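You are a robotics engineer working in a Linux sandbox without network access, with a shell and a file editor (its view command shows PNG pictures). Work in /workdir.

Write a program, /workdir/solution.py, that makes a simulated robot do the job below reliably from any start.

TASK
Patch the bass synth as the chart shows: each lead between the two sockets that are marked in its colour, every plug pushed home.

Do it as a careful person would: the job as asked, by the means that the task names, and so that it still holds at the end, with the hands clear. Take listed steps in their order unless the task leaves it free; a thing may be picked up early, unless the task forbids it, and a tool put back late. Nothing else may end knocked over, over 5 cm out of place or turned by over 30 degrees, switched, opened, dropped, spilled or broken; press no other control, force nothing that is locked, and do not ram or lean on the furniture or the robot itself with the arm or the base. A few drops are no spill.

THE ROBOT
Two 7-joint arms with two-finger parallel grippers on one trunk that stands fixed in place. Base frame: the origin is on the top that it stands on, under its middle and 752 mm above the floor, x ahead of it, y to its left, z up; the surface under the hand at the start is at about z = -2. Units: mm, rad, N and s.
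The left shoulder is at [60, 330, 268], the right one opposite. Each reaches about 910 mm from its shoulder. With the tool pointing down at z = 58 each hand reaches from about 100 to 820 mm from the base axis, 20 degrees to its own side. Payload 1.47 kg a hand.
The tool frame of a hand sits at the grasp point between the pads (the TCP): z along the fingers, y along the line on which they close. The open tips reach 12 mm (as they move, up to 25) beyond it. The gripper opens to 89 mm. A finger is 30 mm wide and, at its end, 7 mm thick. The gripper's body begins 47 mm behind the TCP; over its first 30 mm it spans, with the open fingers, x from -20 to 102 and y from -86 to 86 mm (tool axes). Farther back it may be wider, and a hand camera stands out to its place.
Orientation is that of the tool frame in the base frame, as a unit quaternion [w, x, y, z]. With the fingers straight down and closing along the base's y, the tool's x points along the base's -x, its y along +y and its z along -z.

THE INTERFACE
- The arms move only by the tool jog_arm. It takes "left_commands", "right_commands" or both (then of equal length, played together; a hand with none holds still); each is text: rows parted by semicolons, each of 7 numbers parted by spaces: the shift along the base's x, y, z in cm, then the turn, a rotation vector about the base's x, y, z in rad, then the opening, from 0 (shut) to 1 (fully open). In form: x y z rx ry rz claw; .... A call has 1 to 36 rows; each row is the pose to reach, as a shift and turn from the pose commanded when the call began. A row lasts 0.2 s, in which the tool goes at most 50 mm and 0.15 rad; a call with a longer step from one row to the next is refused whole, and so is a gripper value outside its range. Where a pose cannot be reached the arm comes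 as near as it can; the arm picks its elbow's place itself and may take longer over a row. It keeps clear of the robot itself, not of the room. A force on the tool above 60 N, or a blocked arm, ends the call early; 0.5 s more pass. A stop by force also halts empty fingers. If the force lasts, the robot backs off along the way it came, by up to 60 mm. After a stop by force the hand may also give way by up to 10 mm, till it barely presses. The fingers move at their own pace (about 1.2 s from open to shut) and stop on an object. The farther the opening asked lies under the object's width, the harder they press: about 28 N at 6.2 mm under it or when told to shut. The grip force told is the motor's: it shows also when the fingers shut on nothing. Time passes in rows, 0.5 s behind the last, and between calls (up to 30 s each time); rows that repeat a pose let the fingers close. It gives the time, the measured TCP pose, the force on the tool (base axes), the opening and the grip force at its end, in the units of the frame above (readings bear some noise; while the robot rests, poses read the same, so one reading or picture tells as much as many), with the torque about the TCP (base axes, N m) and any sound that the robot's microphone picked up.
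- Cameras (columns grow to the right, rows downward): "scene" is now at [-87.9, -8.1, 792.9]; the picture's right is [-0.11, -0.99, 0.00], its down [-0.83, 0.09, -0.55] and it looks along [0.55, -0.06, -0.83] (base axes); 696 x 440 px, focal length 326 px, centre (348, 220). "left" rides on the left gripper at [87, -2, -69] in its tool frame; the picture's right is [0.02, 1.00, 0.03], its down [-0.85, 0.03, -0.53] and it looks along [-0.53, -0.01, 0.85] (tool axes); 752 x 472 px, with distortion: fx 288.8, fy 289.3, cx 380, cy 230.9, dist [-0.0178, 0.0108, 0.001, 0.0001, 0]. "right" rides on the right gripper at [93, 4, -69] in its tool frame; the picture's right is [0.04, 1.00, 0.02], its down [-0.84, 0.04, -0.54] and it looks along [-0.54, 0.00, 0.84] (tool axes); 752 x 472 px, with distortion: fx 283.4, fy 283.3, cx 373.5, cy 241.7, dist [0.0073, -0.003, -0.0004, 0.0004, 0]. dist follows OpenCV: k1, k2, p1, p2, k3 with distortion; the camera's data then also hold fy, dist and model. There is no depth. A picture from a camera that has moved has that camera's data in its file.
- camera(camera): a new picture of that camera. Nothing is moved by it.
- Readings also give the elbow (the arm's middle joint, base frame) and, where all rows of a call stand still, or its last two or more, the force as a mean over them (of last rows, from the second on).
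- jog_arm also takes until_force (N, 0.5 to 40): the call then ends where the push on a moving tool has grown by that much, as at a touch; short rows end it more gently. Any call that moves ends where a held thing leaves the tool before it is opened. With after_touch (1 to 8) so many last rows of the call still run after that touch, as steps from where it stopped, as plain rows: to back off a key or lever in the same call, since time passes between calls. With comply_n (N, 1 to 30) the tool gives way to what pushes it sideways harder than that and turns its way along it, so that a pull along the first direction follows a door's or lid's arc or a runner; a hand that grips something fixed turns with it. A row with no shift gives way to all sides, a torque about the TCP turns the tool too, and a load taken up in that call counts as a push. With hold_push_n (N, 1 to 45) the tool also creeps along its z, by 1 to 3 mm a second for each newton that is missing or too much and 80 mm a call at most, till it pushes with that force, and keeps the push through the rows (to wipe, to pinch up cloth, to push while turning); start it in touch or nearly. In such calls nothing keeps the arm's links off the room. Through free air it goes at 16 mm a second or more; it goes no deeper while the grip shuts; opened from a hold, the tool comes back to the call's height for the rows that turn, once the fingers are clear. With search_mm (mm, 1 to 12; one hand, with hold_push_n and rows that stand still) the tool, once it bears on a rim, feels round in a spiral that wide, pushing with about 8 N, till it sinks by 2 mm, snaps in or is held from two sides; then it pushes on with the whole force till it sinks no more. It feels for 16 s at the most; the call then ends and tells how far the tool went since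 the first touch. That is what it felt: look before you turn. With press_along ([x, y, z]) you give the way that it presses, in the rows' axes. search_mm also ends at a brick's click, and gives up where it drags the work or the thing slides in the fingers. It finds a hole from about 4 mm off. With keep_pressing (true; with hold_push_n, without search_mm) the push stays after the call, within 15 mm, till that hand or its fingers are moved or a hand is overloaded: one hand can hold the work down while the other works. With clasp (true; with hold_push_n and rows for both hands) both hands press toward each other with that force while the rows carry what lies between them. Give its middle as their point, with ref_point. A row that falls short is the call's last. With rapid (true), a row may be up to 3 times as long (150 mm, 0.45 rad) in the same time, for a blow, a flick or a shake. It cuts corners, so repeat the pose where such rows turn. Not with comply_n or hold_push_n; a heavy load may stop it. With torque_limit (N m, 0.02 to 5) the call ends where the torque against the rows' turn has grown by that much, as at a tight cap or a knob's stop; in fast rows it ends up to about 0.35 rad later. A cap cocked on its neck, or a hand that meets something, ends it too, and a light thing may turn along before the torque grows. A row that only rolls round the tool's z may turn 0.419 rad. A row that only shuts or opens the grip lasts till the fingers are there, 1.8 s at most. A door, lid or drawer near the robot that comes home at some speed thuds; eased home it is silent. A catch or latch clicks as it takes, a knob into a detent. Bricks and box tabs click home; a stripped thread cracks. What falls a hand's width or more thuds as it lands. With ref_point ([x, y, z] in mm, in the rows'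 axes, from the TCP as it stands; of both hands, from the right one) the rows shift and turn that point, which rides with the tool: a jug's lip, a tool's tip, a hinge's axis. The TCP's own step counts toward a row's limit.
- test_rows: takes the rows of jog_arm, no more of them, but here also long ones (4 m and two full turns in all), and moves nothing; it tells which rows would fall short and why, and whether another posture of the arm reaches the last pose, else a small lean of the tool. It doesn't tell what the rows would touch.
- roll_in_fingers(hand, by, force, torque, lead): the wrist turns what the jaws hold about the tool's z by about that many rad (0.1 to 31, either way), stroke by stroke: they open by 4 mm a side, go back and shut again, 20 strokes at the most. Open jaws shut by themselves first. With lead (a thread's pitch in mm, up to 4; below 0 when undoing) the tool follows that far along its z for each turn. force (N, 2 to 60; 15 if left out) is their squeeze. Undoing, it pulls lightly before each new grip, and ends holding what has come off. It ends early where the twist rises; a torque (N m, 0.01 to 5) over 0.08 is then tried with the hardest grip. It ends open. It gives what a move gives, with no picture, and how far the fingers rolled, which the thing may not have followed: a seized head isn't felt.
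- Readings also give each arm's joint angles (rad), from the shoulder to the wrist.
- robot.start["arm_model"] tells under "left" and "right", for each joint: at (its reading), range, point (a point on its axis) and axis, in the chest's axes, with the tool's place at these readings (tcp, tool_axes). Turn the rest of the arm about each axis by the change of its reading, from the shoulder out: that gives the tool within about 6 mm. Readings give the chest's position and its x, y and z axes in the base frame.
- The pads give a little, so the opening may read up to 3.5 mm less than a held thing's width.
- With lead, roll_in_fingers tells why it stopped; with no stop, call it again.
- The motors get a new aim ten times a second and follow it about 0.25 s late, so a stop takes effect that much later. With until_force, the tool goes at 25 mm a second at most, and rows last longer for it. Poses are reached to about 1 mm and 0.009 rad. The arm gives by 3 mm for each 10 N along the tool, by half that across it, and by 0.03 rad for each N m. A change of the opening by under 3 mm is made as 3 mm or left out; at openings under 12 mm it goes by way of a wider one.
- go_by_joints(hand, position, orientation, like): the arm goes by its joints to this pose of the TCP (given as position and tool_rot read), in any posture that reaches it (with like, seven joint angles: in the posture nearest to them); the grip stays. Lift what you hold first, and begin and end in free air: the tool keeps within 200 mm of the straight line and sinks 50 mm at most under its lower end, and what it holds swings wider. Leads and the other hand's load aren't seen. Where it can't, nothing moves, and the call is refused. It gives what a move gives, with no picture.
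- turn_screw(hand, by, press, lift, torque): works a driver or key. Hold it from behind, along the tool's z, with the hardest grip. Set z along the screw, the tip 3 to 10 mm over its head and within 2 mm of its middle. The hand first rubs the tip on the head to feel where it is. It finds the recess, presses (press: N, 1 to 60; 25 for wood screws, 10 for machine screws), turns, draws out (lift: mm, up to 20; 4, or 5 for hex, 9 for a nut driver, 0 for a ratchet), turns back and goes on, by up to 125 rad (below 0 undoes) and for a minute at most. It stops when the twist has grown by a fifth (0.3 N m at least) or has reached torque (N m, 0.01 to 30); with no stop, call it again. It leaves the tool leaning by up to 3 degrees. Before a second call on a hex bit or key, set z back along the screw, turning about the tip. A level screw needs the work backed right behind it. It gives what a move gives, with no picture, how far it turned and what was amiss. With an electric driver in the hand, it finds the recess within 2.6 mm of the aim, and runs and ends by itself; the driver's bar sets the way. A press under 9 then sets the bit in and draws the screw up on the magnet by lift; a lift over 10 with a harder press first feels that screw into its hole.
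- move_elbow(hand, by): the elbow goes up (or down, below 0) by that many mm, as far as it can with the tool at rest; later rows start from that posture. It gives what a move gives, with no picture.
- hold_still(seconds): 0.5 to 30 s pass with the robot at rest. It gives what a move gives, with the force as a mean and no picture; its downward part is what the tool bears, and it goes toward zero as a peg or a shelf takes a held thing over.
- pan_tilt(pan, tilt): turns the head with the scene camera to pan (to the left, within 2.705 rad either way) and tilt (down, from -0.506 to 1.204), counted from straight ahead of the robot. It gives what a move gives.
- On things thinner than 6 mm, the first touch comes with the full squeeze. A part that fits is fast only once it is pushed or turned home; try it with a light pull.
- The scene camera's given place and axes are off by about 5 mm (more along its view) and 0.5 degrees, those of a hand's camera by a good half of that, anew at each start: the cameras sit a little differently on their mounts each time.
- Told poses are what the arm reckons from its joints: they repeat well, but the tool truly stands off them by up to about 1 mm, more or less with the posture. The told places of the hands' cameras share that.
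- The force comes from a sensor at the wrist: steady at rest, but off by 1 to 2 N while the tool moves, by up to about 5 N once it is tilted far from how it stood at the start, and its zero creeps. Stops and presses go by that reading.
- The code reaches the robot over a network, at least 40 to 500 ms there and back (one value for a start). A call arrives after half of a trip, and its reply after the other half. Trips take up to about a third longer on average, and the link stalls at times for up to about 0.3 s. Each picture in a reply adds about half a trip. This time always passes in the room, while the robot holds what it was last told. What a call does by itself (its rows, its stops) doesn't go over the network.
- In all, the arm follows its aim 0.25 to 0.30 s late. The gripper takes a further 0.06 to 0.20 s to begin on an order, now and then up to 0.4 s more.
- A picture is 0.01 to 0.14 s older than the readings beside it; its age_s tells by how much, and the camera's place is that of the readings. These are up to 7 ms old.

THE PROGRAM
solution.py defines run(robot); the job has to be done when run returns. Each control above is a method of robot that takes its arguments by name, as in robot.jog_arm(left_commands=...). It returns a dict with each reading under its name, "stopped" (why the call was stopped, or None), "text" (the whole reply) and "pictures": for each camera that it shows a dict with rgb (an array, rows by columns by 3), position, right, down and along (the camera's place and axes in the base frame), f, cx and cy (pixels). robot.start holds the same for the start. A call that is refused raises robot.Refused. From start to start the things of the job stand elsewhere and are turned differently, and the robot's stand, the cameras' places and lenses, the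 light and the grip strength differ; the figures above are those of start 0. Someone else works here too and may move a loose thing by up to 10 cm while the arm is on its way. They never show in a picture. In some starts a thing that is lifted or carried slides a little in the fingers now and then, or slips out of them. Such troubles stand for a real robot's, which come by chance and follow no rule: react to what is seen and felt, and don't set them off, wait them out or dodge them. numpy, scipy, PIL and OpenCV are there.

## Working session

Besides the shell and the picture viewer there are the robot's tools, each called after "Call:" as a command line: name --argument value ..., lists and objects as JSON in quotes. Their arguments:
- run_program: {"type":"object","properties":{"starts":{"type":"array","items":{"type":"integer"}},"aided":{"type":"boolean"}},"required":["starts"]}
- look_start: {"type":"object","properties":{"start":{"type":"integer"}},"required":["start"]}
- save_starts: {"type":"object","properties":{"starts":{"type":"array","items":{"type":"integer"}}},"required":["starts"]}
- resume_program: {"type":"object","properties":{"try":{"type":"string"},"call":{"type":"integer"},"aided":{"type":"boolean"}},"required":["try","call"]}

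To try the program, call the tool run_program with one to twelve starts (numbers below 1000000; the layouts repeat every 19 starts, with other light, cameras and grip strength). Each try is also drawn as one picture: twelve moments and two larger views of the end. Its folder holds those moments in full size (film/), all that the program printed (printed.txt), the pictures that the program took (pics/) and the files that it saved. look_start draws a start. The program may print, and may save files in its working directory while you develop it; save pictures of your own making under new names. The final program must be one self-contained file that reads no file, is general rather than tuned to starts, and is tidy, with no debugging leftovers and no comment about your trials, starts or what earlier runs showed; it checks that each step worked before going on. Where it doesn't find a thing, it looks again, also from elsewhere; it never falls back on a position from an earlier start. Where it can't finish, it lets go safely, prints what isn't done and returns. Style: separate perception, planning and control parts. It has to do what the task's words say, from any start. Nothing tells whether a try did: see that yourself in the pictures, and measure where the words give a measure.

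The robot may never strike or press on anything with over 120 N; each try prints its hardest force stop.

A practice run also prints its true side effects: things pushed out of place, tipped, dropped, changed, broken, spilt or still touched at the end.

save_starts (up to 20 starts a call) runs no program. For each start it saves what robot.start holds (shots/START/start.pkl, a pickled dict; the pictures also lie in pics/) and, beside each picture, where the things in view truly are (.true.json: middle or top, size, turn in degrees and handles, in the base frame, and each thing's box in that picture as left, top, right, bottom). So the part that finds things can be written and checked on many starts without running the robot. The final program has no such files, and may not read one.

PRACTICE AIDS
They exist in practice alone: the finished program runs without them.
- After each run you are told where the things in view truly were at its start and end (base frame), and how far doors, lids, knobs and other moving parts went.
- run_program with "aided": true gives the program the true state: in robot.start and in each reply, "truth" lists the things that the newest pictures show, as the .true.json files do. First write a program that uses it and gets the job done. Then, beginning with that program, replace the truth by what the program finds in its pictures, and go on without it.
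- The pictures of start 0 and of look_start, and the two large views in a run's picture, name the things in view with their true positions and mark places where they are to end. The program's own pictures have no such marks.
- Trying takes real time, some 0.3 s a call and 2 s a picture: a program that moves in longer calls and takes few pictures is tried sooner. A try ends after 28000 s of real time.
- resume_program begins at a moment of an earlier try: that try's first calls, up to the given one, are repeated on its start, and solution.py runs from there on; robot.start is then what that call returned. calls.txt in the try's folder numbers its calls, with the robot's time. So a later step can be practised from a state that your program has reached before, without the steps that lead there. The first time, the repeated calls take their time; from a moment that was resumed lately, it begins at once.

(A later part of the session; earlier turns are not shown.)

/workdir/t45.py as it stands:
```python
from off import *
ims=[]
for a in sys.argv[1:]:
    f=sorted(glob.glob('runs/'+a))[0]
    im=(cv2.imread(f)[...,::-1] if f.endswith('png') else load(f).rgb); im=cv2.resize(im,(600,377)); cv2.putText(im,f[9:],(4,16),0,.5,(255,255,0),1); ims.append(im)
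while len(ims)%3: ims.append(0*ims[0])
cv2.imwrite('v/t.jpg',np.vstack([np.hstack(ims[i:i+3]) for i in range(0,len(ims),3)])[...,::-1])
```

View /workdir/v/t.jpg

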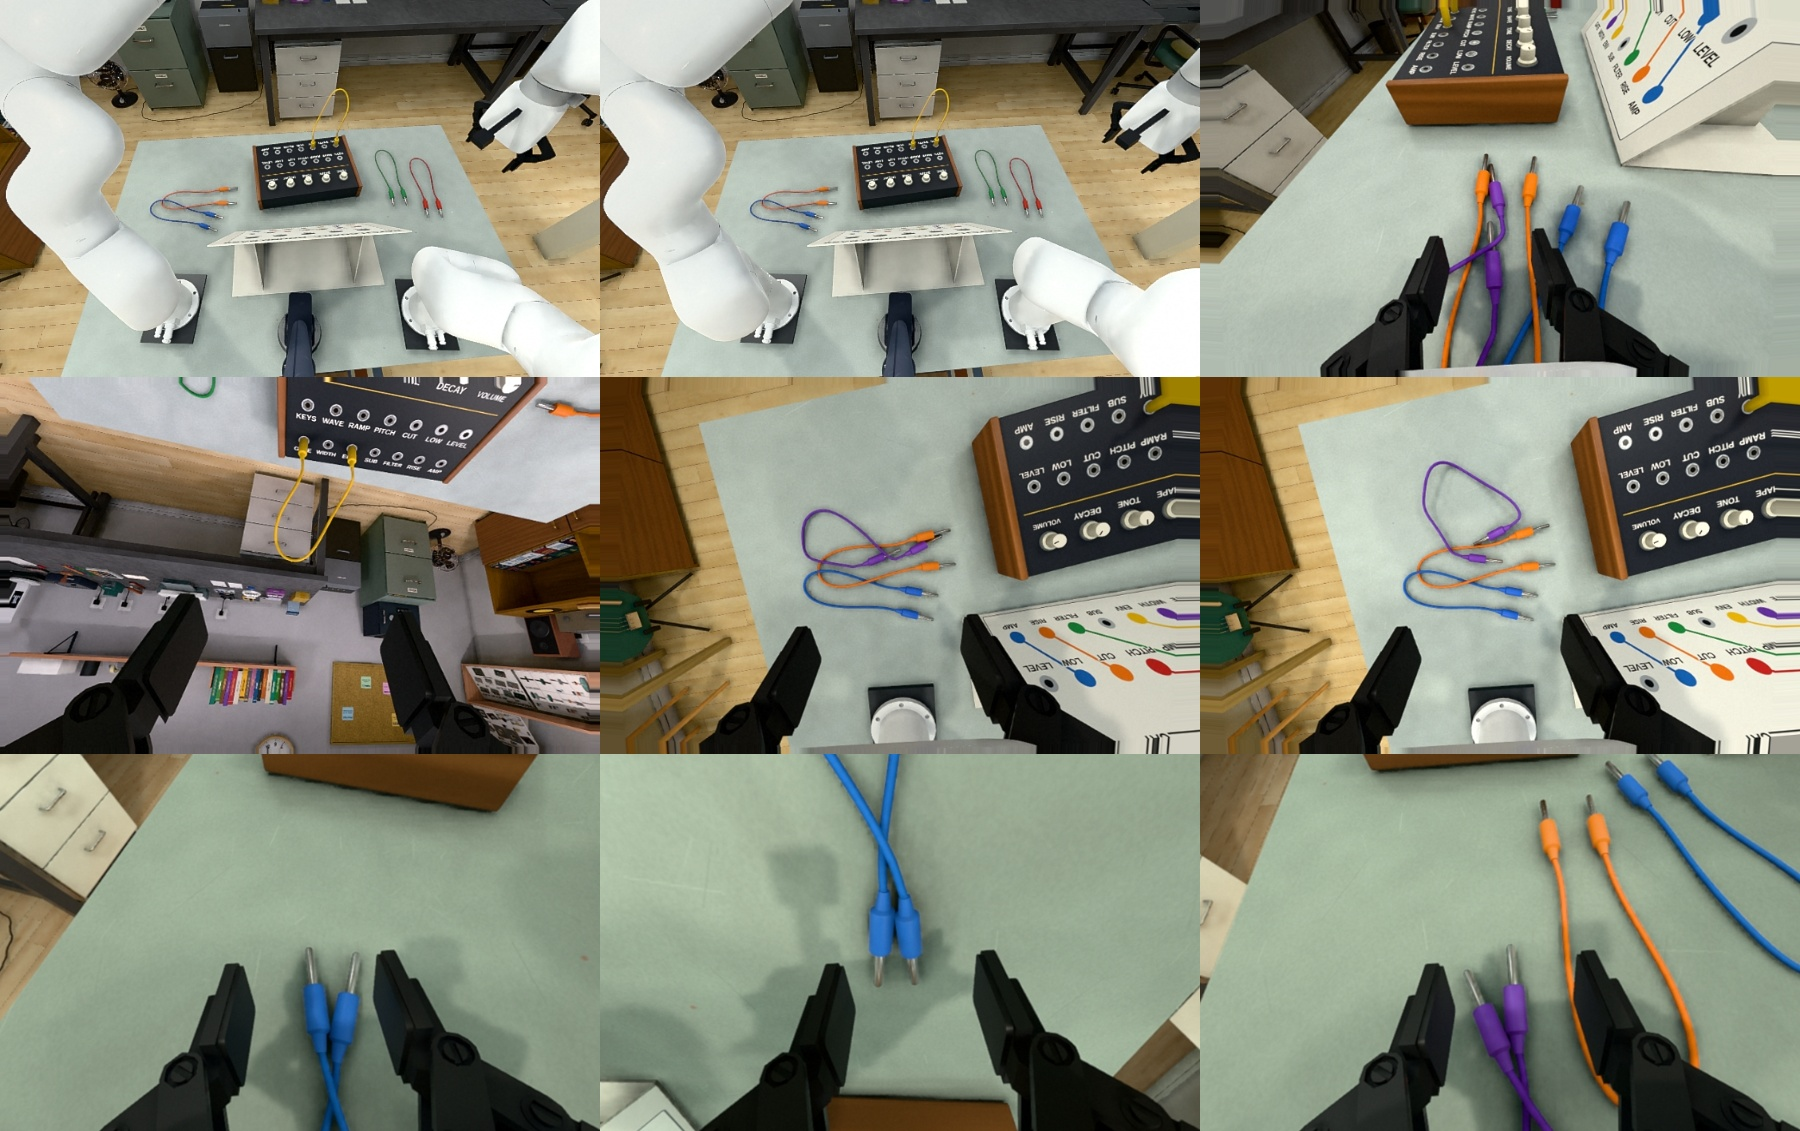

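```bash
cd /workdir && python3 t45.py '031*3019/v026*pick_up.pkl' '031*3019/v0277*' '031*3019/v0279*' '031*3019/v0551*' '031*3010/v059*pick_up.pkl' '031*3011/v022*pick_up.pkl' '031*3012/v025*pick_up.pkl' '031*3013/v0121*' '031*3013/v00[78]*pick_up.pkl'; awk '/===== purple/{f=1} f{print}' runs/031_start3011/log.txt | grep -v 'press<feel\| feel_for_hole \|pic v' | awk '/^#37[0-9]/{f=1} f{print; n++} n>90{exit}' | cut -c1-200
```

```text
#370 797.7 l pick_up [556.7, 429.4, 66.0] F [0.7, 0.3, 0.9] w 55.6  {'until_force': 4.0} 
   > again = Plug([551.2 412.7   2.8] [0.26, -0.97, 0.0] q0.99)
#372 799.2 l grip<pick_up [556.6, 429.4, 66.0] F [0.8, 0.2, 0.9] w 21.6   
#373 800.6 l pick_up [551.9, 428.2, 36.1] F [0.8, 0.4, 0.6] w 21.6   
#374 802.7 l pick_up [551.8, 429.0, 31.0] F [0.6, 0.2, 1.0] w 21.6 M [0.05, 0.07, -0.09]  {'until_force': 3} ['stopped in row 7 (left hand): FORCE']
#375 803.5 l pick_up [550.7, 429.0, 31.9] F [0.4, 0.0, 0.7] w 21.6   
#376 805.0 l grip<pinch<close_on [550.8, 428.9, 31.8] F [0.5, 0.2, 0.8] w 12.7   
#377 810.1 l pick_up [557.0, 429.4, 146.3] F [0.6, 0.2, 0.1] w 12.7  {'until_force': 4.0} 
#378 812.0 l glide [537.6, 418.1, 149.0] F [0.3, 0.3, 0.3] w 12.7  {'until_force': 4.0} 
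   > travel = Course(cost 1.4 None q [-0.5  0.6 -0.   1.7  0.8  1.6 -2.5] z [-0.  -0.9 -0.5])
#379 817.9 l set_down [536.6, 361.4, 36.5] F [1.1, 0.2, 3.4] w 12.7  {'until_force': 4.0} 
#380 819.1 l grip<let_go<set_down [536.1, 361.0, 35.5] F [0.4, 0.4, 0.5] w 21.6   
#381 822.1 l set_down [536.1, 360.9, 95.7] F [0.6, 0.0, 0.5] w 21.6  {'until_force': 4.0} 
#384 824.1 l grip<find_loose_plug [536.2, 361.0, 95.8] F [0.3, 0.0, 0.5] w 88.9   
#385 826.4 l swing<travel<find_loose_plug [491.2, 348.3, 146.4] F [0.4, 0.0, 0.3] w 88.9 q [-0.2  0.1  0.   2.2  0.4  1.  -1.2] dq 0.05  
#386 828.6 l swing<travel<find_loose_plug [476.5, 321.5, 239.4] F [0.3, 0.3, 0.4] w 88.9 q [ 0.  -0.4  0.   2.5 -0.   0.7  0. ] dq 0.01  
   > travel = Course(cost 0.0 None q [ 0.  -0.4  0.   2.5 -0.   0.7  0. ] z [ 0.3  0.  -0.9])
#388 829.9 l swing<travel<find_loose_plug [416.6, 231.9, 239.0] F [0.4, 0.0, 0.2] w 88.9 q [ 0.3 -0.6  0.   2.7 -0.1  0.8  0.4] dq 0.01  
   > travel = Course(cost 0.0 None q [ 0.3 -0.6  0.   2.7 -0.1  0.8  0.4] z [ 0.3  0.  -0.9])
   > locate = [Synth([550.1 -16.9  57.1] -8.9) 0.96]
   > lying = [Plug([536.6 347.3   9. ] [-0.0, -0.99, 0.14] q0.91) Plug([539.  383.9   2.8] [-0.38, -0.92, 0.0] q0.72)]
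#390 832.2 l grip<pick_up [416.6, 231.8, 239.3] F [0.5, 0.1, 0.5] w 55.6   
#391 834.6 l swing<travel<pick_up [454.0, 292.2, 173.3] F [0.0, 0.1, 0.4] w 55.6 q [-0.1 -0.  -0.   2.2  0.4  1.2 -1. ] dq 0.04  
#392 837.0 l swing<travel<pick_up [536.4, 370.9, 149.6] F [0.4, 0.0, 0.1] w 55.6 q [-0.6  0.6  0.1  1.8  0.9  1.6 -2.5] dq 0.05  
   > travel = Course(cost 0.2 Grasp(Plug([536.6 347.3   9. ] [-0.0, -0.99, 0.14] q0.91) lean 60 roll 0) q [-0.5  0.6  0.   1.8  0.9  1.6 -2.5] z [-0.  -0.9 -0.4])
#393 840.8 l pick_up [537.1, 371.5, 69.8] F [0.3, 0.0, 0.4] w 55.6  {'until_force': 4.0} 
   > again = Plug([536.6 347.6   9. ] [0.04, -0.99, 0.14] q0.93)
#395 842.4 l grip<pick_up [536.7, 371.3, 69.4] F [0.4, 0.1, 0.6] w 27.6   
#396 843.8 l pick_up [536.2, 367.0, 39.8] F [0.8, 0.3, 0.8] w 27.6   
#397 847.7 l pick_up [535.7, 365.0, 20.1] F [0.5, 0.2, 0.7] w 27.6  {'until_force': 3} 
#398 849.1 l grip<pinch<close_on [535.8, 364.9, 20.4] F [1.1, -0.1, 1.9] w 13.5   
#399 854.9 l pick_up [535.9, 371.1, 148.7] F [0.6, 0.4, -0.1] w 13.5  {'until_force': 4.0} 
#400 866.4 l glide [621.8, 307.2, 394.2] F [0.6, 0.0, 0.1] w 13.5  {'until_force': 4.0} 
#401 867.5 l swing<glide<travel [621.5, 307.2, 393.2] F [0.6, 0.2, 0.3] w 13.5 q [-0.1  0.2 -0.2  1.6  1.   1.5 -1.8] dq 0.01  
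#402 881.6 l glide [533.6, 246.3, 707.7] F [0.7, 0.1, 0.1] w 13.5  {'until_force': 4.0} 
#403 882.9 l swing<glide<travel [534.1, 246.6, 707.8] F [0.5, 0.4, 0.3] w 13.5 q [ 0.3 -0.2 -0.5  1.4  1.1  1.3 -1.2] dq 0.01  
   > travel = Course(cost 0.8 None q [ 0.3 -0.2 -0.5  1.4  1.1  1.4 -1.2] z [ 0.5 -0.8 -0.3])
#404 898.4 l dangle [527.2, -127.3, 707.7] F [0.7, 0.2, -0.1] w 13.5  {'until_force': 4.0} 
#405 900.2 r grip<hand_over [319.6, -480.6, 339.8] F [-0.4, 0.0, 0.2] w 88.9   
#406 901.7 r swing<travel<hand_over [402.1, -345.9, 355.1] F [0.2, -0.4, -0.1] w 88.9 q [ 0.  -0.7 -0.   2.4 -0.1  1.2 -2.1] dq 0.02  
#407 903.2 r swing<travel<hand_over [392.9, -154.7, 385.3] F [1.3, -1.0, -0.5] w 88.9 q [ 0.6 -0.8 -0.   2.5 -0.3  0.9 -2.6] dq 0.02  
   > travel = Course(cost 0.7 177.08 q [ 0.6 -0.8 -0.   2.5 -0.3  0.9 -2.6] z [ 0.5  0.1 -0.8])
#409 904.8 r watch<hand_over [383.7, -53.7, 385.5] F [0.9, -1.0, -0.5] w 88.9   
   > hanging [506.1 -90.  302.1] = Plug([496.1 -86.9 320.9] [0.04, -0.02, -1.0] q0.94)
#411 906.7 r watch<hand_over [393.6, -155.7, 386.3] F [1.4, -0.9, 0.1] w 88.9   
   > hanging [506.1 -90.  302.1] = Plug([495.8 -86.9 320.7] [0.04, -0.02, -1.0] q0.94)
#413 908.3 r catch<hand_over [436.0, -82.9, 332.8] F [1.0, -1.4, -0.4] w 49.9   
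#414 910.7 r catch<hand_over [481.2, -86.7, 333.6] F [1.0, -1.1, -0.5] w 49.9   
   > shifted [ 0.5 -0. ] q1.00
#416 912.5 r grip<pinch<close_on [481.2, -86.7, 333.6] F [1.0, -1.1, -0.5] w 13.5   
   > shifted [-0.1  0.3] q0.99
   > shifted [3.4 0.1] q0.73
#419 922.4 l glide [655.6, 3.4, 586.9] F [0.6, 0.0, 0.7] w 13.5  {'until_force': 4.0} 
   > travel = Course(cost 0.0 None q [ 0.4  0.1 -0.1  1.4  1.2  0.7 -1.3] z [ 0.5 -0.8 -0.3])
#420 926.1 r glide [490.1, -87.3, 257.1] F [0.8, -0.9, -0.3] w 13.5 other [665.4, 2.3, 510.8] [0.8, -0.1, 0.4]  {'until_force': 4.0} 
   > travel = Course(cost 0.1 171.08 q [ 0.5 -0.2  0.2  2.3 -0.6  0.7 -1.9] z [ 0.6 -0.1 -0.8])
   > shifted [-0.   0.5] q0.97
   > locate = [Synth([551.8 -16.5  57.1] -8.9) 0.95]
#422 933.2 r insert [551.7, -96.8, 123.4] F [0.8, -1.0, -0.4] w 13.5 other [726.5, -7.0, 376.5] [0.9, 0.3, 0.6]  {'until_force': 4.0} 
#423 934.5 r feel_for_hole<insert [554.0, -97.1, 118.0] F [0.8, -1.0, -0.4] w 13.5   
#428 939.5 r feel_for_hole<insert [554.8, -96.8, 116.8] F [0.8, -0.9, -0.4] w 13.5   
#429 940.7 r feel_for_hole<insert [551.3, -97.0, 117.6] F [1.0, -1.0, -0.5] w 13.5   
#435 946.6 r press<sink<insert [552.2, -97.0, 105.8] F [0.8, -1.1, 0.1] w 13.5 M [0.11, 0.05, 0.06]   
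#436 947.6 r press<sink<insert [552.4, -96.8, 104.3] F [-0.6, -1.7, 4.2] w 13.5 M [0.05, 0.09, 0.04]   
#437 948.6 r press<sink<insert [552.0, -96.5, 101.3] F [0.0, -1.8, 4.8] w 13.5 M [0.05, 0.07, 0.05]   
#438 949.6 r press<sink<insert [552.0, -96.8, 97.6] F [-0.1, -1.9, 5.9] w 13.5 M [0.04, 0.03, 0.05]   
#439 950.4 r insert [551.7, -96.7, 97.5] F [1.3, -0.8, 0.2] w 13.5   
#440 951.4 r grip<let_go<insert [551.6, -96.8, 97.3] F [0.8, -1.1, -0.3] w 21.6   
#441 952.6 r take_hold<push_home [558.6, -97.0, 102.6] F [0.4, -0.4, -0.3] w 21.6   
   > shifted [ 3.2 -0.2] q0.99
   > gap_under  [1 1] = 12.17
#443 954.1 r grip<take_hold<push_home [558.7, -97.5, 102.6] F [0.4, -0.7, 0.0] w 14.0   
#444 955.1 r press<push_home [558.8, -97.4, 102.6] F [-2.0, -2.0, 5.2] w 14.0   
#445 956.1 r press<push_home [558.6, -97.5, 101.8] F [-2.5, -2.1, 10.0] w 14.0   
#446 957.1 r press<push_home [558.7, -97.5, 101.1] F [-2.8, -3.0, 13.8] w 14.0   
#447 958.1 r press<push_home [558.5, -98.0, 100.0] F [-1.5, -2.6, 15.9] w 13.5   
#448 959.1 r press<push_home [558.7, -98.1, 96.0] F [-1.3, -1.8, 15.5] w 13.5   
#449 960.1 r press<push_home [558.5, -98.3, 94.1] F [0.2, -0.5, 16.4] w 13.5   
#450 961.1 r press<push_home [558.7, -98.1, 90.4] F [0.0, -1.2, 16.1] w 13.5   ['heard: snap']
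#451 962.1 r press<push_home [558.7, -98.2, 90.4] F [-1.5, -1.1, 19.6] w 13.5   
#452 963.2 r push_home [558.7, -98.1, 90.4] F [0.9, 0.0, 0.2] w 13.5   
#453 964.2 r grip<let_go<push_home [558.6, -98.2, 90.2] F [0.4, -0.5, -0.1] w 22.4   
#454 965.7 r back_out [538.2, -95.0, 98.0] F [0.4, -0.6, -0.2] w 22.4  {'until_force': 4.0} 
#455 973.9 r rise [471.8, -85.7, 276.4] F [0.4, -0.6, -0.3] w 22.4 M [0.09, 0.04, 0.02]  {'until_force': 4.0} 
#456 976.3 r swing<travel<park [320.9, -479.2, 340.0] F [-0.3, -0.1, 0.1] w 22.4 q [-0.5 -0.6 -0.   2.3 -0.   1.5 -1.6] dq 0.04  
   > travel = Course(cost -1.0 None q [-0.5 -0.6  0.   2.3  0.   1.5 -1.6] z [ 0.  0. -1.])
#457 982.6 l glide [697.4, -139.6, 355.1] F [0.8, 0.2, 0.4] w 13.5  {'until_force': 4.0} 
   > travel = Course(cost -1.2 None q [ 0.6  0.6  0.   1.4  1.7  0.4 -1.9] z [ 0.5 -0.8 -0.3])
#458 987.5 l glide [602.4, -180.7, 364.9] F [0.5, 0.1, 0.6] w 13.5  {'until_force': 4.0} 
#459 991.5 l glide [520.8, -173.2, 344.5] F [1.0, 0.1, 0.4] w 13.5  {'until_force': 4.0} 
#460 995.6 l glide [467.6, -130.6, 290.6] F [0.6, -0.2, 0.3] w 13.5  {'until_force': 4.0} 
```

View /workdir/v/t.jpg

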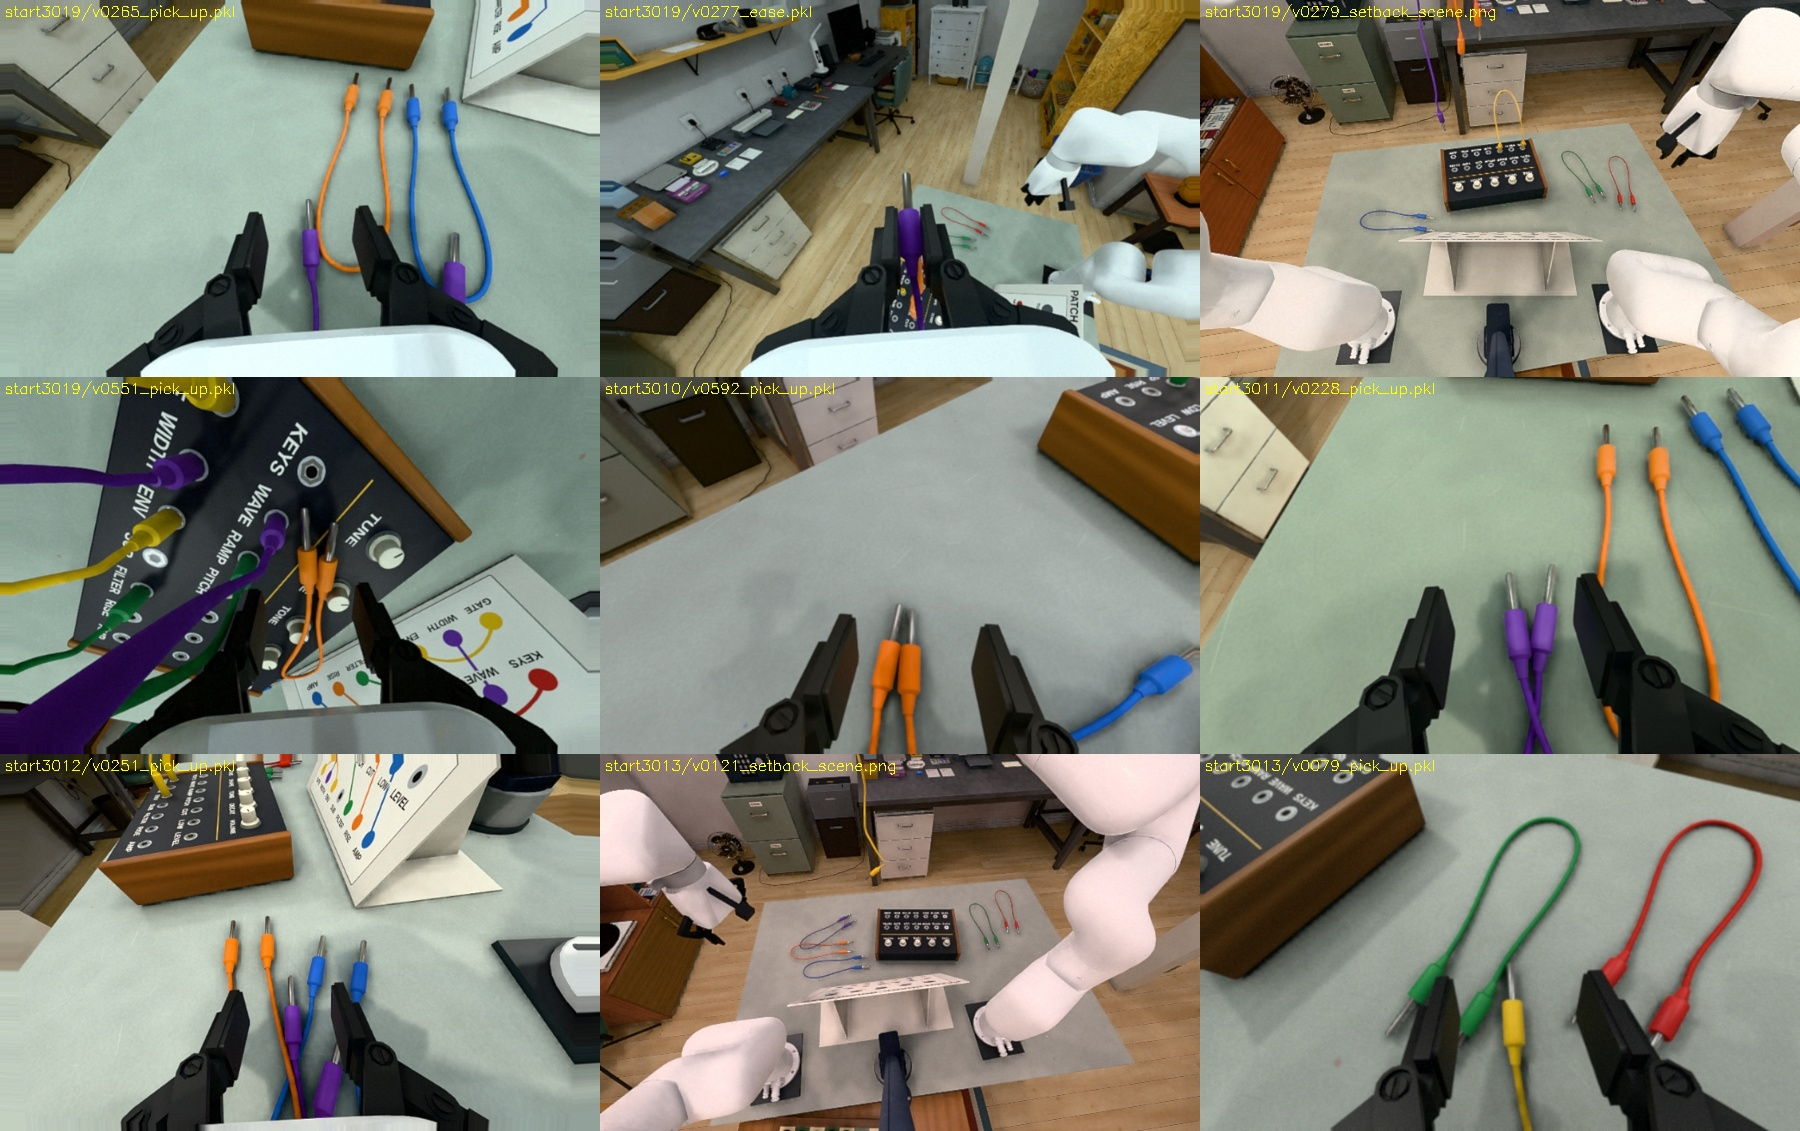

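```bash
cd /workdir && ls && wc -l src/*.py solution.py && cmp lib.py solution.py; cat build.sh mk.sh simall.sh
```

```text
__pycache__
build.sh
chk.py
dg.py
dg2.py
dg3.py
dg4.py
dg5.py
dg6.py
e.py
ed.py
exp
lg.py
lib.py
lib_023.py
lib_027.py
log.txt
mk.sh
mkworlds.py
mont.py
off.py
pics
runs
seg.sh
shots
sim.py
sim2.py
sim3.py
sim4.py
simall.sh
solution.py
src
src_old1
src_old2
src_old3
src_old4
src_old5
src_old6
src_old7
st.py
start0
t1.py
t10.py
t11.py
t12.py
t13.py
t14.py
t15.py
t16.py
t17.py
t18.py
t19.py
t2.py
t20.py
t21.py
t22.py
t23.py
t24.py
t25.py
t26.py
t27.py
t28.py
t29.py
t3.py
t30.py
t31.py
t32.py
t33.py
t34.py
t35.py
t36.py
t37.py
t38.py
t39.py
t4.py
t40.py
t41.py
t42.py
t43.py
t44.py
t45.py
t5.py
t6.py
t7.py
t8.py
t9.py
tl.py
tq.py
tz.py
v
   199 src/00_head.py
   135 src/10_view.py
   197 src/11_panel.py
   101 src/12_chart.py
   171 src/13_plugs.py
   281 src/20_kin.py
   247 src/21_plan.py
   184 src/30_arm.py
    88 src/40_survey.py
   335 src/50_hand.py
   176 src/60_job.py
  2114 solution.py
  4228 total
cat src/[0-9]*.py > lib.py
sh build.sh; cat lib.py $1 exp/dbg.py > solution.py; python3 -m py_compile solution.py
# simall.sh from to
sh build.sh; export NOBUILD=1
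python3 sim.py $(seq $1 2 $2) > v/s1.txt 2>&1 & python3 sim.py $(seq $(($1+1)) 2 $2) > v/s2.txt 2>&1; wait
sort -n v/s1.txt v/s2.txt | sed 's/the right arm found no way/R-noway/g; s/the left arm found no way/L-noway/g' | cut -c1-${3:-330}
```

```bash
cd /workdir && cat src/00_head.py src/10_view.py src/13_plugs.py
```

```text
"""Patch the bass synth as its chart shows.

The hands first survey the panel and read the chart.  For each lead, one hand
then picks up a plug and lifts it until the other plug hangs free.  The second
hand takes that one out of the air, feels it into its socket and pushes it home;
the first hand does the same with its own.  A last look checks all the plugs.

Units are mm, N and degrees, except for joint angles (rad).
"""
import itertools
from collections import Counter
from contextlib import suppress
from dataclasses import dataclass, field, replace

import cv2
import numpy as np
from scipy import ndimage
from scipy.linalg import block_diag
from scipy.optimize import least_squares, linear_sum_assignment
from scipy.spatial import cKDTree
from scipy.spatial.distance import cdist
from scipy.spatial.transform import Rotation

SIDES = {"left": 1, "right": -1}
HUES = {"red": 2, "orange": 24, "yellow": 46, "green": 141, "blue": 215, "purple": 270}

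# Proportions of the synth and its leads at scale 1; the scale is measured.
# Panel coordinates start amid the sockets: v toward the front, u along the rows.
SOCKETS = list(itertools.product(range(2), range(7)))
SOCKET_VU = np.array([[58.0 * (row - 0.5), 40.0 * (col - 3)] for row, col in SOCKETS])
KNOB_VU = np.array([[-107.0, 55.0 * k] for k in range(-2, 3)])
RING_RADIUS, KNOB_RADIUS, KNOB_HEIGHT = 9.0, 13.0, 22.0
CASE_BACK, CASE_FRONT, CASE_HALF, CASE_HEIGHT = -152.0, 70.0, 162.0, 62.0
CHEEK_WIDTH, CHEEK_RISE = 12.0, 4.0
PIN, BARREL, SLEEVE, BARREL_RADIUS = 30.0, 28.0, 12.0, 7.0
CORD, DETENT = 375.0, 12.0

FULL_OPENING = 89.0
FINGER_HALF = 15.0


class Setback(Exception):
    """A step did not work; the job goes on from what is seen next."""

    weight = 1


class NotFound(Setback):
    """A search of the whole table was in vain."""

    weight = 6


# ------------------------------------------------------------------ geometry

X, Y, Z = np.eye(3)


def norm(v):
    return np.linalg.norm(v, axis=-1)


def unit(v):
    v = np.asarray(v, float)
    return v / np.maximum(norm(v), 1e-9)[..., None]


def turn(axis, degrees):
    return Rotation.from_rotvec(unit(axis) * np.radians(degrees)).as_matrix()


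def rotvec(matrix):
    return Rotation.from_matrix(matrix).as_rotvec()


def heading(degrees):
    angle = np.radians(degrees)
    return np.stack([np.cos(angle), np.sin(angle), 0 * angle], -1)


def azimuth(v):
    return np.degrees(np.arctan2(v[..., 1], v[..., 0]))


def wrap(degrees):
    return (degrees + 180) % 360 - 180


def ramp(value, low, high):
    return np.clip((value - low) / (high - low), 0, 1)


def attitude(facing, tilt):
    """Tool axes with the camera's side toward `facing` and the fingers swung that way by `tilt`."""
    return turn(Z, facing - 180) @ turn(Y, tilt) @ np.diag([-1.0, 1.0, -1.0])


@dataclass
class Pose:
    p: np.ndarray
    R: np.ndarray

    def shifted(self, by):
        return Pose(self.p + by, self.R)

    def swivelled(self, degrees):
        return Pose(self.p, turn(Z, degrees) @ self.R)

    def to_base(self, points):
        return points @ self.R.T + self.p

    def to_local(self, points):
        return (points - self.p) @ self.R

    def toward(self, other, share):
        step = Rotation.from_rotvec(rotvec(other.R @ self.R.T) * share).as_matrix()
        return Pose(self.p + (other.p - self.p) * share, step @ self.R)


@dataclass
class Plug:
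    """The middle of a plug's barrel and the direction of its pin."""
    centre: np.ndarray
    axis: np.ndarray
    quality: float = 0.0

    def to_base(self, pose):
        return Plug(pose.to_base(self.centre), pose.R @ self.axis, self.quality)

    def to_local(self, pose):
        return Plug(pose.to_local(self.centre), self.axis @ pose.R, self.quality)


@dataclass
class Synth:
    origin: np.ndarray
    yaw: float
    scale: float

    @property
    def frame(self):
        return Pose(self.origin, turn(Z, self.yaw))

    def point(self, vu, height=0.0):
        vu = np.asarray(vu, float)
        local = np.concatenate([vu, np.full(vu.shape[:-1] + (1,), height)], -1)
        return self.frame.to_base(local * self.scale)

    def socket(self, name):
        return self.point(SOCKET_VU[SOCKETS.index(name)])

    def upright(self, name, gap):
        """A plug over the named socket, with that gap under its barrel."""
        return Plug(self.socket(name) + (gap + self.scale * BARREL / 2) * Z, -Z)

    def outside(self, points):
        """Level distance from the case's outline, negative within it."""
        local = self.frame.to_local(points)
        dv = abs(local[..., 0] - self.scale * (CASE_FRONT + CASE_BACK) / 2)
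        dv = dv - self.scale * (CASE_FRONT - CASE_BACK) / 2
        return corner_distance(dv, abs(local[..., 1]) - self.scale * CASE_HALF)

    def hides(self, points, eye):
        """Whether the case stands between the points and the eye."""
        top = self.origin[2] + CHEEK_RISE * self.scale
        share = np.clip((top - points[..., 2:]) / (eye[2] - points[..., 2:]), 0, 1)
        crossed = [self.outside(points + part * share * (eye - points)) < 0 for part in (0.5, 1)]
        return (points[..., 2] < self.origin[2]) & (crossed[0] | crossed[1])


def corner_distance(a, b):
    """Signed distance from the region where two distances, square to each other, are negative."""
    return np.hypot(np.maximum(a, 0), np.maximum(b, 0)) + np.minimum(np.maximum(a, b), 0)


def fingertip(opening):
    """How far the fingers reach beyond the TCP."""
    return 24.5 - 12.5 * (max(opening - 20, 0) / 69) ** 2


def hand_parts(opening):
    """The hand as convex blocks, each between two rectangles (x0, x1, y0, y1, z) of the tool frame."""
    half, tip = opening / 2, fingertip(opening)
    blocks = []
    for s in (1, -1):
        blocks += [
            [(-15, 15, s * half, s * (half + 7), tip), (-15, 15, s * half, s * (half + 7), tip - 40)],
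            [(-9, 9, s * half, s * (half + 13), tip - 8), (-15, 15, s * half, s * (half + 14), tip - 40)],
            [(-15, 15, s * (half + 3), s * (half + 19), tip - 40), (-15, 15, s * 12, s * (half + 19), -47)],
            [(-7, 7, s * (half + 8), s * (half + 19), tip - 44), (-7, 7, s * 30, s * (66 + half / 2.2), -45)],
            [(-7, 7, s * 30, s * (66 + half / 2.2), -45), (-7, 7, s * 30, s * (52 + half / 1.3), -72)]]
    blocks += [
        [(-29, 29, -54, 54, -47), (-40, 40, -52, 52, -160)],
        [(-39, 39, -39, 55, -160), (-39, 39, -39, 55, -200)],
        [(-60, -30, -16, 16, -83), (-60, -30, -16, 16, -123)],
        [(92, 104, -17, 17, -64), (74, 117, -17, 17, -84)],
        [(74, 117, -17, 17, -84), (30, 45, -6, 6, -130)]]
    return [np.array([[[[x, y, z] for x in (x0, x1)] for y in (y0, y1)] for x0, x1, y0, y1, z in block], float)
            for block in blocks]


# ---------------------------------------------------------------- perception

class View:
    """One picture, freed of distortion, with the pose of its camera."""

    def __init__(self, picture, side=None, tool=None, opening=FULL_OPENING):
        self.focal = np.array([picture["f"], picture.get("fy", picture["f"])], float)
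        self.middle = np.array([picture["cx"], picture["cy"]], float)
        self.rgb = np.ascontiguousarray(picture["rgb"], np.uint8)
        if "dist" in picture:
            lens = np.array([[self.focal[0], 0, self.middle[0]], [0, self.focal[1], self.middle[1]], [0, 0, 1]])
            maps = cv2.initUndistortRectifyMap(lens, np.array(picture["dist"], float), None, lens,
                                               self.rgb.shape[1::-1], cv2.CV_32FC1)
            self.rgb = cv2.remap(self.rgb, *maps, cv2.INTER_CUBIC, borderMode=cv2.BORDER_REPLICATE)
        axes = np.array([picture["right"], picture["down"], picture["along"]], float).T
        self.told = Pose(np.array(picture["position"], float), Rotation.from_matrix(axes).as_matrix())
        self.side, self.tool = side, tool
        self.calibrate(Calibration())
        self.open = self._past_hand(opening)

    def calibrate(self, calibration):
        self.camera = calibration.correct(self.told)
        self.gains, self.hues = calibration.gains.astype(np.float32), calibration.hues
        self.hue, self.saturation, value = cv2.split(cv2.cvtColor(self.rgb * self.gains, cv2.COLOR_RGB2HSV))
        self.chroma = self.saturation * value
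        self.white = value - self.chroma

    def _past_hand(self, opening):
        """1 where the camera's own hand is not in the way."""
        mask = np.ones(self.rgb.shape[:2], np.float32)
        if self.tool is not None:
            for block in hand_parts(opening)[:11]:
                corners = self.tool.to_base(block.reshape(-1, 3))
                corners = corners[self.depth(corners) > 5]
                if len(corners) > 2:
                    cv2.fillConvexPoly(mask, cv2.convexHull(self.pixel(corners).round().astype(np.int32)), 0)
        return cv2.erode(mask, np.ones((11, 11), np.uint8), borderValue=0)

    def overlook(self, points):
        """Leave out the part of the picture that a convex thing with these points fills."""
        pixels = self.pixel(points[self.depth(points) > 20])
        if len(pixels) > 2:
            cv2.fillConvexPoly(self.open, cv2.convexHull(pixels.round().astype(np.int32)), 0)

    def depth(self, points):
        return (points - self.camera.p) @ self.camera.R[:, 2]

    def pixel(self, points, camera=None):
        local = (camera or self.camera).to_local(points)
        return local[..., :2] / np.maximum(local[..., 2:], 1e-3) * self.focal + self.middle

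    def ray(self, pixels):
        flat = (np.asarray(pixels, float) - self.middle) / self.focal
        return unit(np.concatenate([flat, np.ones(flat.shape[:-1] + (1,))], -1) @ self.camera.R.T)

    def at_height(self, pixels, z):
        ray = self.ray(pixels)
        return self.camera.p + ray * ((z - self.camera.p[2]) / np.minimum(ray[..., 2], -1e-3))[..., None]

    def sample(self, layer, points):
        """Values of a picture-sized layer where the points show, 0 beyond the picture."""
        return read_pixels(layer, self.pixel(points))

    def hue_match(self, colour):
        """1 where the hue is nearer to this lead's than to its neighbours' on the colour wheel."""
        gaps = [wrap(hue - self.hues[colour]) for name, hue in self.hues.items() if name != colour]
        above = min(min(g for g in gaps if g > 0) / 2, 26)
        below = min(min(-g for g in gaps if g < 0) / 2, 26)
        off = wrap(self.hue - self.hues[colour])
        return ramp(np.minimum(above - off, off + below), -2, 2)

    def cover(self, colour):
        """How much of each pixel something of a lead's colour fills."""
        tint = (self.chroma * self.hue_match(colour) * ramp(self.saturation, 0.15, 0.35)).astype(np.float32)
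        window = np.ones((5, 5), np.uint8)
        vivid = ramp(cv2.dilate(self.saturation * (tint > 25), window), 0.42, 0.55)
        full = np.maximum(cv2.dilate(tint, window), 0.8 * cv2.dilate(tint, np.ones((15, 15), np.uint8)))
        return vivid * ramp(tint / np.maximum(full, 40), 0.15, 0.75)

    def any_lead(self):
        return np.max([self.cover(colour) for colour in HUES], 0)


@dataclass
class Calibration:
    """A camera's true seat against the told one (in its own axes), and how it shows colours."""
    seat: np.ndarray = field(default_factory=lambda: np.zeros(6))
    gains: np.ndarray = field(default_factory=lambda: np.ones(3))
    hues: dict = field(default_factory=HUES.copy)

    def correct(self, told):
        twist = Rotation.from_rotvec(np.radians(self.seat[3:])).as_matrix()
        return Pose(told.to_base(self.seat[:3]), told.R @ twist)


def read_pixels(layer, pixels):
    return ndimage.map_coordinates(layer, [pixels[..., 1], pixels[..., 0]], order=1, output=np.float32)


def level_grid(centre, half, step):
    """A square of level points around the centre, indexed by x and then y."""
    ticks = np.arange(-half, half + step / 2, step)
    return centre + ticks[:, None, None] * X + ticks[None, :, None] * Y


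def peaks(layer, least, spacing):
    """Indices of the local maxima, the strongest first."""
    found = np.argwhere((layer >= ndimage.maximum_filter(layer, 5)) & (layer > least))
    kept = np.zeros((0, 2), int)
    for index in found[np.argsort(-layer[tuple(found.T)])][:2000]:
        if not len(kept) or norm(kept - index).min() > spacing:
            kept = np.vstack([kept, index])
    return kept


def triangulate(views, pixels):
    """The point nearest to the rays through one pixel of each view."""
    across = [np.eye(3) - np.outer(ray, ray) for ray in (v.ray(px) for v, px in zip(views, pixels))]
    return np.linalg.solve(sum(across), sum(m @ v.camera.p for m, v in zip(across, views)))


def climb(score, start, steps, rounds=7):
    """The parameters near `start` with the highest score, and that score; `score` takes many at once."""
    moves = np.array(list(itertools.product(*[(0, -1, 1) if step else (0,) for step in steps]))) * steps
    best, top = np.array(start, float), None
    for _ in range(3 * rounds):
        scores = score(best + moves)
        best, top = best + moves[scores.argmax()], scores.max()
        if scores.argmax() == 0:
            moves, rounds = moves * 0.6, rounds - 1
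            if not rounds:
                break
    return best, top


# Points of a plug's coloured outline from the middle of its barrel: along, across, the edge's taper there, and the
# weights for a free plug and for a gripped one, whose sides are mirrored in the pads.
PLUG_SIDES = np.array([(t, s * r, *rest) for s in (1, -1) for t, r, *rest in (
    (11, 7, 0, 1, 0), (6, 7, 0, 1, 0), (0, 7, 0, 1, 0), (-5, 7, 0, 1, 0), (-10, 7, 0, 1, 0), (-14.3, 6.15, 1, 1, 0),
    (-15.1, 5.35, 2, 1, 2), (-18.5, 4.15, 0, 0.8, 0.5), (-21, 3.8, 0, 0.8, 0.5), (-24, 3.35, 0, 0.8, 0.5),
    (-25.9, 2.7, 9, 0, 2))])
PLUG_END = np.array([(14, s * r, *rest) for s in (1, -1) for r, *rest in ((5.5, 1.3, 0), (4, 1.3, 1), (1.5, 1.3, 2))])


def outline_match(view, layer, centres, axes, scale, reach, gripped):
    """From 0 to 1: how well the layer has edges along the outlines of plugs so placed."""
    centres, axes = centres[:, None], axes[:, None]
    sight = unit(centres + scale * BARREL / 2 * axes - view.camera.p)
    slant = (sight * axes).sum(-1, keepdims=True)
    across, ahead = unit(np.cross(axes, sight)), unit(axes - slant * sight)
    t, r, taper, *side_weights = PLUG_SIDES.T[..., None]
    sides, side_normals = t * axes + r * across, unit(np.sign(r) * across - taper * ahead)
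    t, r, *end_weights = PLUG_END.T[..., None]
    bulge = -np.sign(slant) * unit(sight - slant * axes) * np.sqrt(BARREL_RADIUS ** 2 - r ** 2)
    points = centres + scale * np.concatenate([sides, t * axes + r * across + bulge], 1)
    reach = reach * np.maximum(1, 1.15 * view.depth(centres) / view.focal[0])[..., None]
    normals = reach * np.concatenate([side_normals, np.sign(t) * ahead], 1)
    contrast = view.sample(layer, points - normals) - view.sample(layer, points + normals)
    end_on = ramp(abs(slant).ravel(), 0.85, 1)
    return np.average(contrast, 1, np.r_[side_weights[gripped], end_weights[gripped]].ravel()) * (1 - 0.4 * end_on)


def slanting(yaw, rise):
    return heading(yaw) * np.cos(np.radians(rise)) + Z * np.sin(np.radians(rise))


def square_to(axis):
    """Two directions square to the axis and to each other."""
    return np.linalg.svd(axis[None])[2][1:]


class PlugFinder:
    """Finds plugs of one colour by fitting their outline to one or more pictures.

    A placing is a plug's centre and axis in one row.
    """

    def __init__(self, views, colour, world, gripped=False):
        self.views, self.colour, self.world, self.gripped = views, colour, world, gripped
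        self.radius = BARREL_RADIUS * world.scale
        self.layers = [cv2.GaussianBlur(view.cover(colour), (0, 0), 0.8) for view in views]

    def lying(self):
        """The plugs that lie about, the clearest first."""
        plugs = []
        for view in self.views:
            for pixel in self._thick_spots(view):
                if all(norm(view.pixel(plug.centre) - pixel) > 16 * view.focal[0] / view.depth(plug.centre)
                       for plug in plugs):
                    plug = self._settle(self._along_ray(view, pixel))
                    if plug.quality > 0.6 and self.world.distance(plug.centre) > 0.6 * self.radius:
                        plugs.append(plug)
        for plug in plugs:
            plug.quality -= 0.15 * (self._seen(plug.centre[None]).sum() < 2)
        plugs.sort(key=lambda plug: -plug.quality)
        return [plug for k, plug in enumerate(plugs) if all(norm(plug.centre - p.centre) > 11 for p in plugs[:k])]

    def again(self, plug):
        """A lying plug seen from nearer by."""
        axes = [turn(Z, yaw) @ plug.axis for yaw in range(-24, 25, 8)]
        plug = self._best(level_grid(plug.centre, 8, 2).reshape(-1, 3), axes)
        return self._polish(plug, [X, Y], [0.06 * np.cross(Z, plug.axis)])

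    def hanging(self, around):
        """A plug that hangs on its cord near that point."""
        points = (level_grid(around, 100, 2.5)[..., None, :] + np.arange(-70, 71, 2.5)[:, None] * Z).reshape(-1, 3)
        for view in self.views:
            size = view.sample(self._thickness(view), points) * view.depth(points) / view.focal[0] / self.radius
            points = points[(0.6 < size) & (size < 1.6)]
        axes = [-Z] + [slanting(yaw, -76) for yaw in range(0, 360, 60)]
        plug = self._best(np.vstack([around, points[::1 + len(points) // 3000]]), axes)
        return self._polish(plug, np.eye(3), 0.08 * square_to(plug.axis))

    def shifted(self, plug, directions, spans):
        """A plug that can only have shifted along the directions, by up to the spans."""
        shifts = np.array(list(itertools.product(*[np.arange(-span, span + 0.1) for span in spans])))
        return self._polish(self._best(plug.centre + shifts @ directions, [plug.axis]), 0.4 * np.array(directions))

    def ranged(self, plug):
        """A plug close before the camera; its size in the picture tells how far away it is."""
        sight = unit(plug.centre - self.views[0].camera.p)
        across = unit(np.cross(plug.axis, sight))
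        plug = self.shifted(plug, [plug.axis, across], [12, 3])
        fits = [self._polish(Plug(plug.centre + farther * sight, plug.axis), [0.5 * plug.axis, 0.3 * across, sight])
                for farther in range(-12, 13, 4)]
        return max(fits, key=lambda fit: self._sharp_score(np.r_[fit.centre, fit.axis][None]))

    def _seen(self, points):
        return np.array([(view.sample(view.open, points) > 0.5) & ~self.world.synth.hides(points, view.camera.p)
                         for view in self.views])

    def _score(self, placings, reach):
        centres, axes = placings[:, :3], unit(placings[:, 3:])
        seen = self._seen(centres)
        matches = [outline_match(view, layer, centres, axes, self.world.scale, reach, self.gripped)
                   for view, layer in zip(self.views, self.layers)]
        afloat = centres[:, 2] > self.world.floor(centres) + self.radius + 5
        return (matches * seen).sum(0) / np.maximum(seen.sum(0), 1 + afloat * (len(self.views) > 1))

    def _sharp_score(self, placings):
        return self._score(placings, 1.9) + self._score(placings, 0.7)

    def _best(self, centres, axes, slides=(0,)):
        placings = np.concatenate([np.c_[centres + slide * axis, np.tile(axis, (len(centres), 1))]
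                                   for axis in axes for slide in slides])
        scores = [self._score(part, 2.6) for part in np.array_split(placings, 1 + len(placings) // 2000)]
        return Plug(*np.split(placings[np.concatenate(scores).argmax()], 2))

    def _polish(self, plug, shifts, swings=np.zeros((0, 3))):
        """The best fit that steps of the centre and of the axis along the given vectors lead to."""
        start, steps = np.r_[plug.centre, plug.axis], block_diag(shifts, swings)
        counts, _ = climb(lambda x: self._sharp_score(start + x @ steps), np.zeros(len(steps)), np.ones(len(steps)), 5)
        best = start + counts @ steps
        return Plug(best[:3], unit(best[3:]), self._score(best[None], 1.9)[0])

    def _settle(self, plug):
        """The best fit near this plug; it is taken to lie flat unless another placing fits clearly better."""
        if self._seen(plug.centre[None]).sum() > 1:
            plug = self._polish(plug, np.diag([1.5, 1.5, 2.5]), 0.14 * square_to(plug.axis))
        flat = Plug(np.r_[plug.centre[:2], self.world.floor(plug.centre) + self.radius], heading(azimuth(plug.axis)))
        flat = self._polish(flat, [2 * X, 2 * Y], [0.1 * np.cross(Z, flat.axis)])
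        return flat if flat.quality > plug.quality - 0.04 or plug.centre[2] < flat.centre[2] + 3 else plug

    def _thickness(self, view):
        mask = (view.cover(self.colour) * view.open > 0.5).astype(np.uint8)
        return cv2.GaussianBlur(cv2.distanceTransform(mask, cv2.DIST_L2, cv2.DIST_MASK_PRECISE), (0, 0), 1)

    def _thick_spots(self, view):
        """Pixels where the colour is too wide for a cord."""
        thickness, spots = self._thickness(view), []
        for row, col in peaks(thickness[20:-20, 20:-20], 2.5, 10) + 20:
            point = view.at_height([col, row], self.world.table + self.radius)
            size = thickness[row, col] * view.depth(point) / view.focal[0] / self.radius
            if 0.62 < size < 2 and self.world.synth.outside(point) < 560 and point[0] > 120:
                spots.append((-view.chroma[row, col], col, row))
        return [np.array(spot[1:]) for spot in sorted(spots)[:14]]

    def _along_ray(self, view, pixel):
        """The best of many placings along the ray through a pixel."""
        levels = self.world.table + self.radius + np.arange(0, 140, CASE_HEIGHT * self.world.scale / 16)
        centres = np.array([view.at_height(pixel, z) for z in levels])
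        filled = np.array([other.sample(layer, centres) > 0.5 for other, layer in zip(self.views, self.layers)])
        likely = (filled | ~self._seen(centres)).all(0) & (self.world.distance(centres) > 0)
        likely[0] = True
        axes = [slanting(yaw, rise) for yaw in range(0, 360, 15) for rise in (0, 30, -30, -65)]
        return self._best(centres[likely], axes, (-7, -3.5, 0, 3.5, 7))


def shows_bare(view, synth, socket):
    """Whether the socket's mouth shows, which a plug that is home would hide."""
    points = synth.socket(socket) + 2.5 * heading(np.arange(0, 360, 45)) + 2 * Z
    return view.sample(view.open, points).min() > 0.5 and view.sample(view.any_lead(), points).mean() < 0.3


def finger_room(views, plug):
    """The opening with which the fingers come down on the least cord beside a lying plug, and how much that is."""
    across = heading(azimuth(plug.axis) + 90)
    leads, choices = [view.any_lead() for view in views], []
    for opening, drawback in ((28, 0), (22, 0.02), (36, 0.03), (44, 0.06)):
        sides = np.outer([1, -1], opening / 2 + np.arange(-1, 10)).reshape(-1, 1, 1)
        points = plug.centre - 3 * Z + sides * across + np.arange(-16, 15, 2)[:, None] * plug.axis
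        covered = np.min([view.sample(layer, points) for view, layer in zip(views, leads)], 0)
        choices.append((drawback + covered.mean(), opening))
    return min(choices)[::-1]
```

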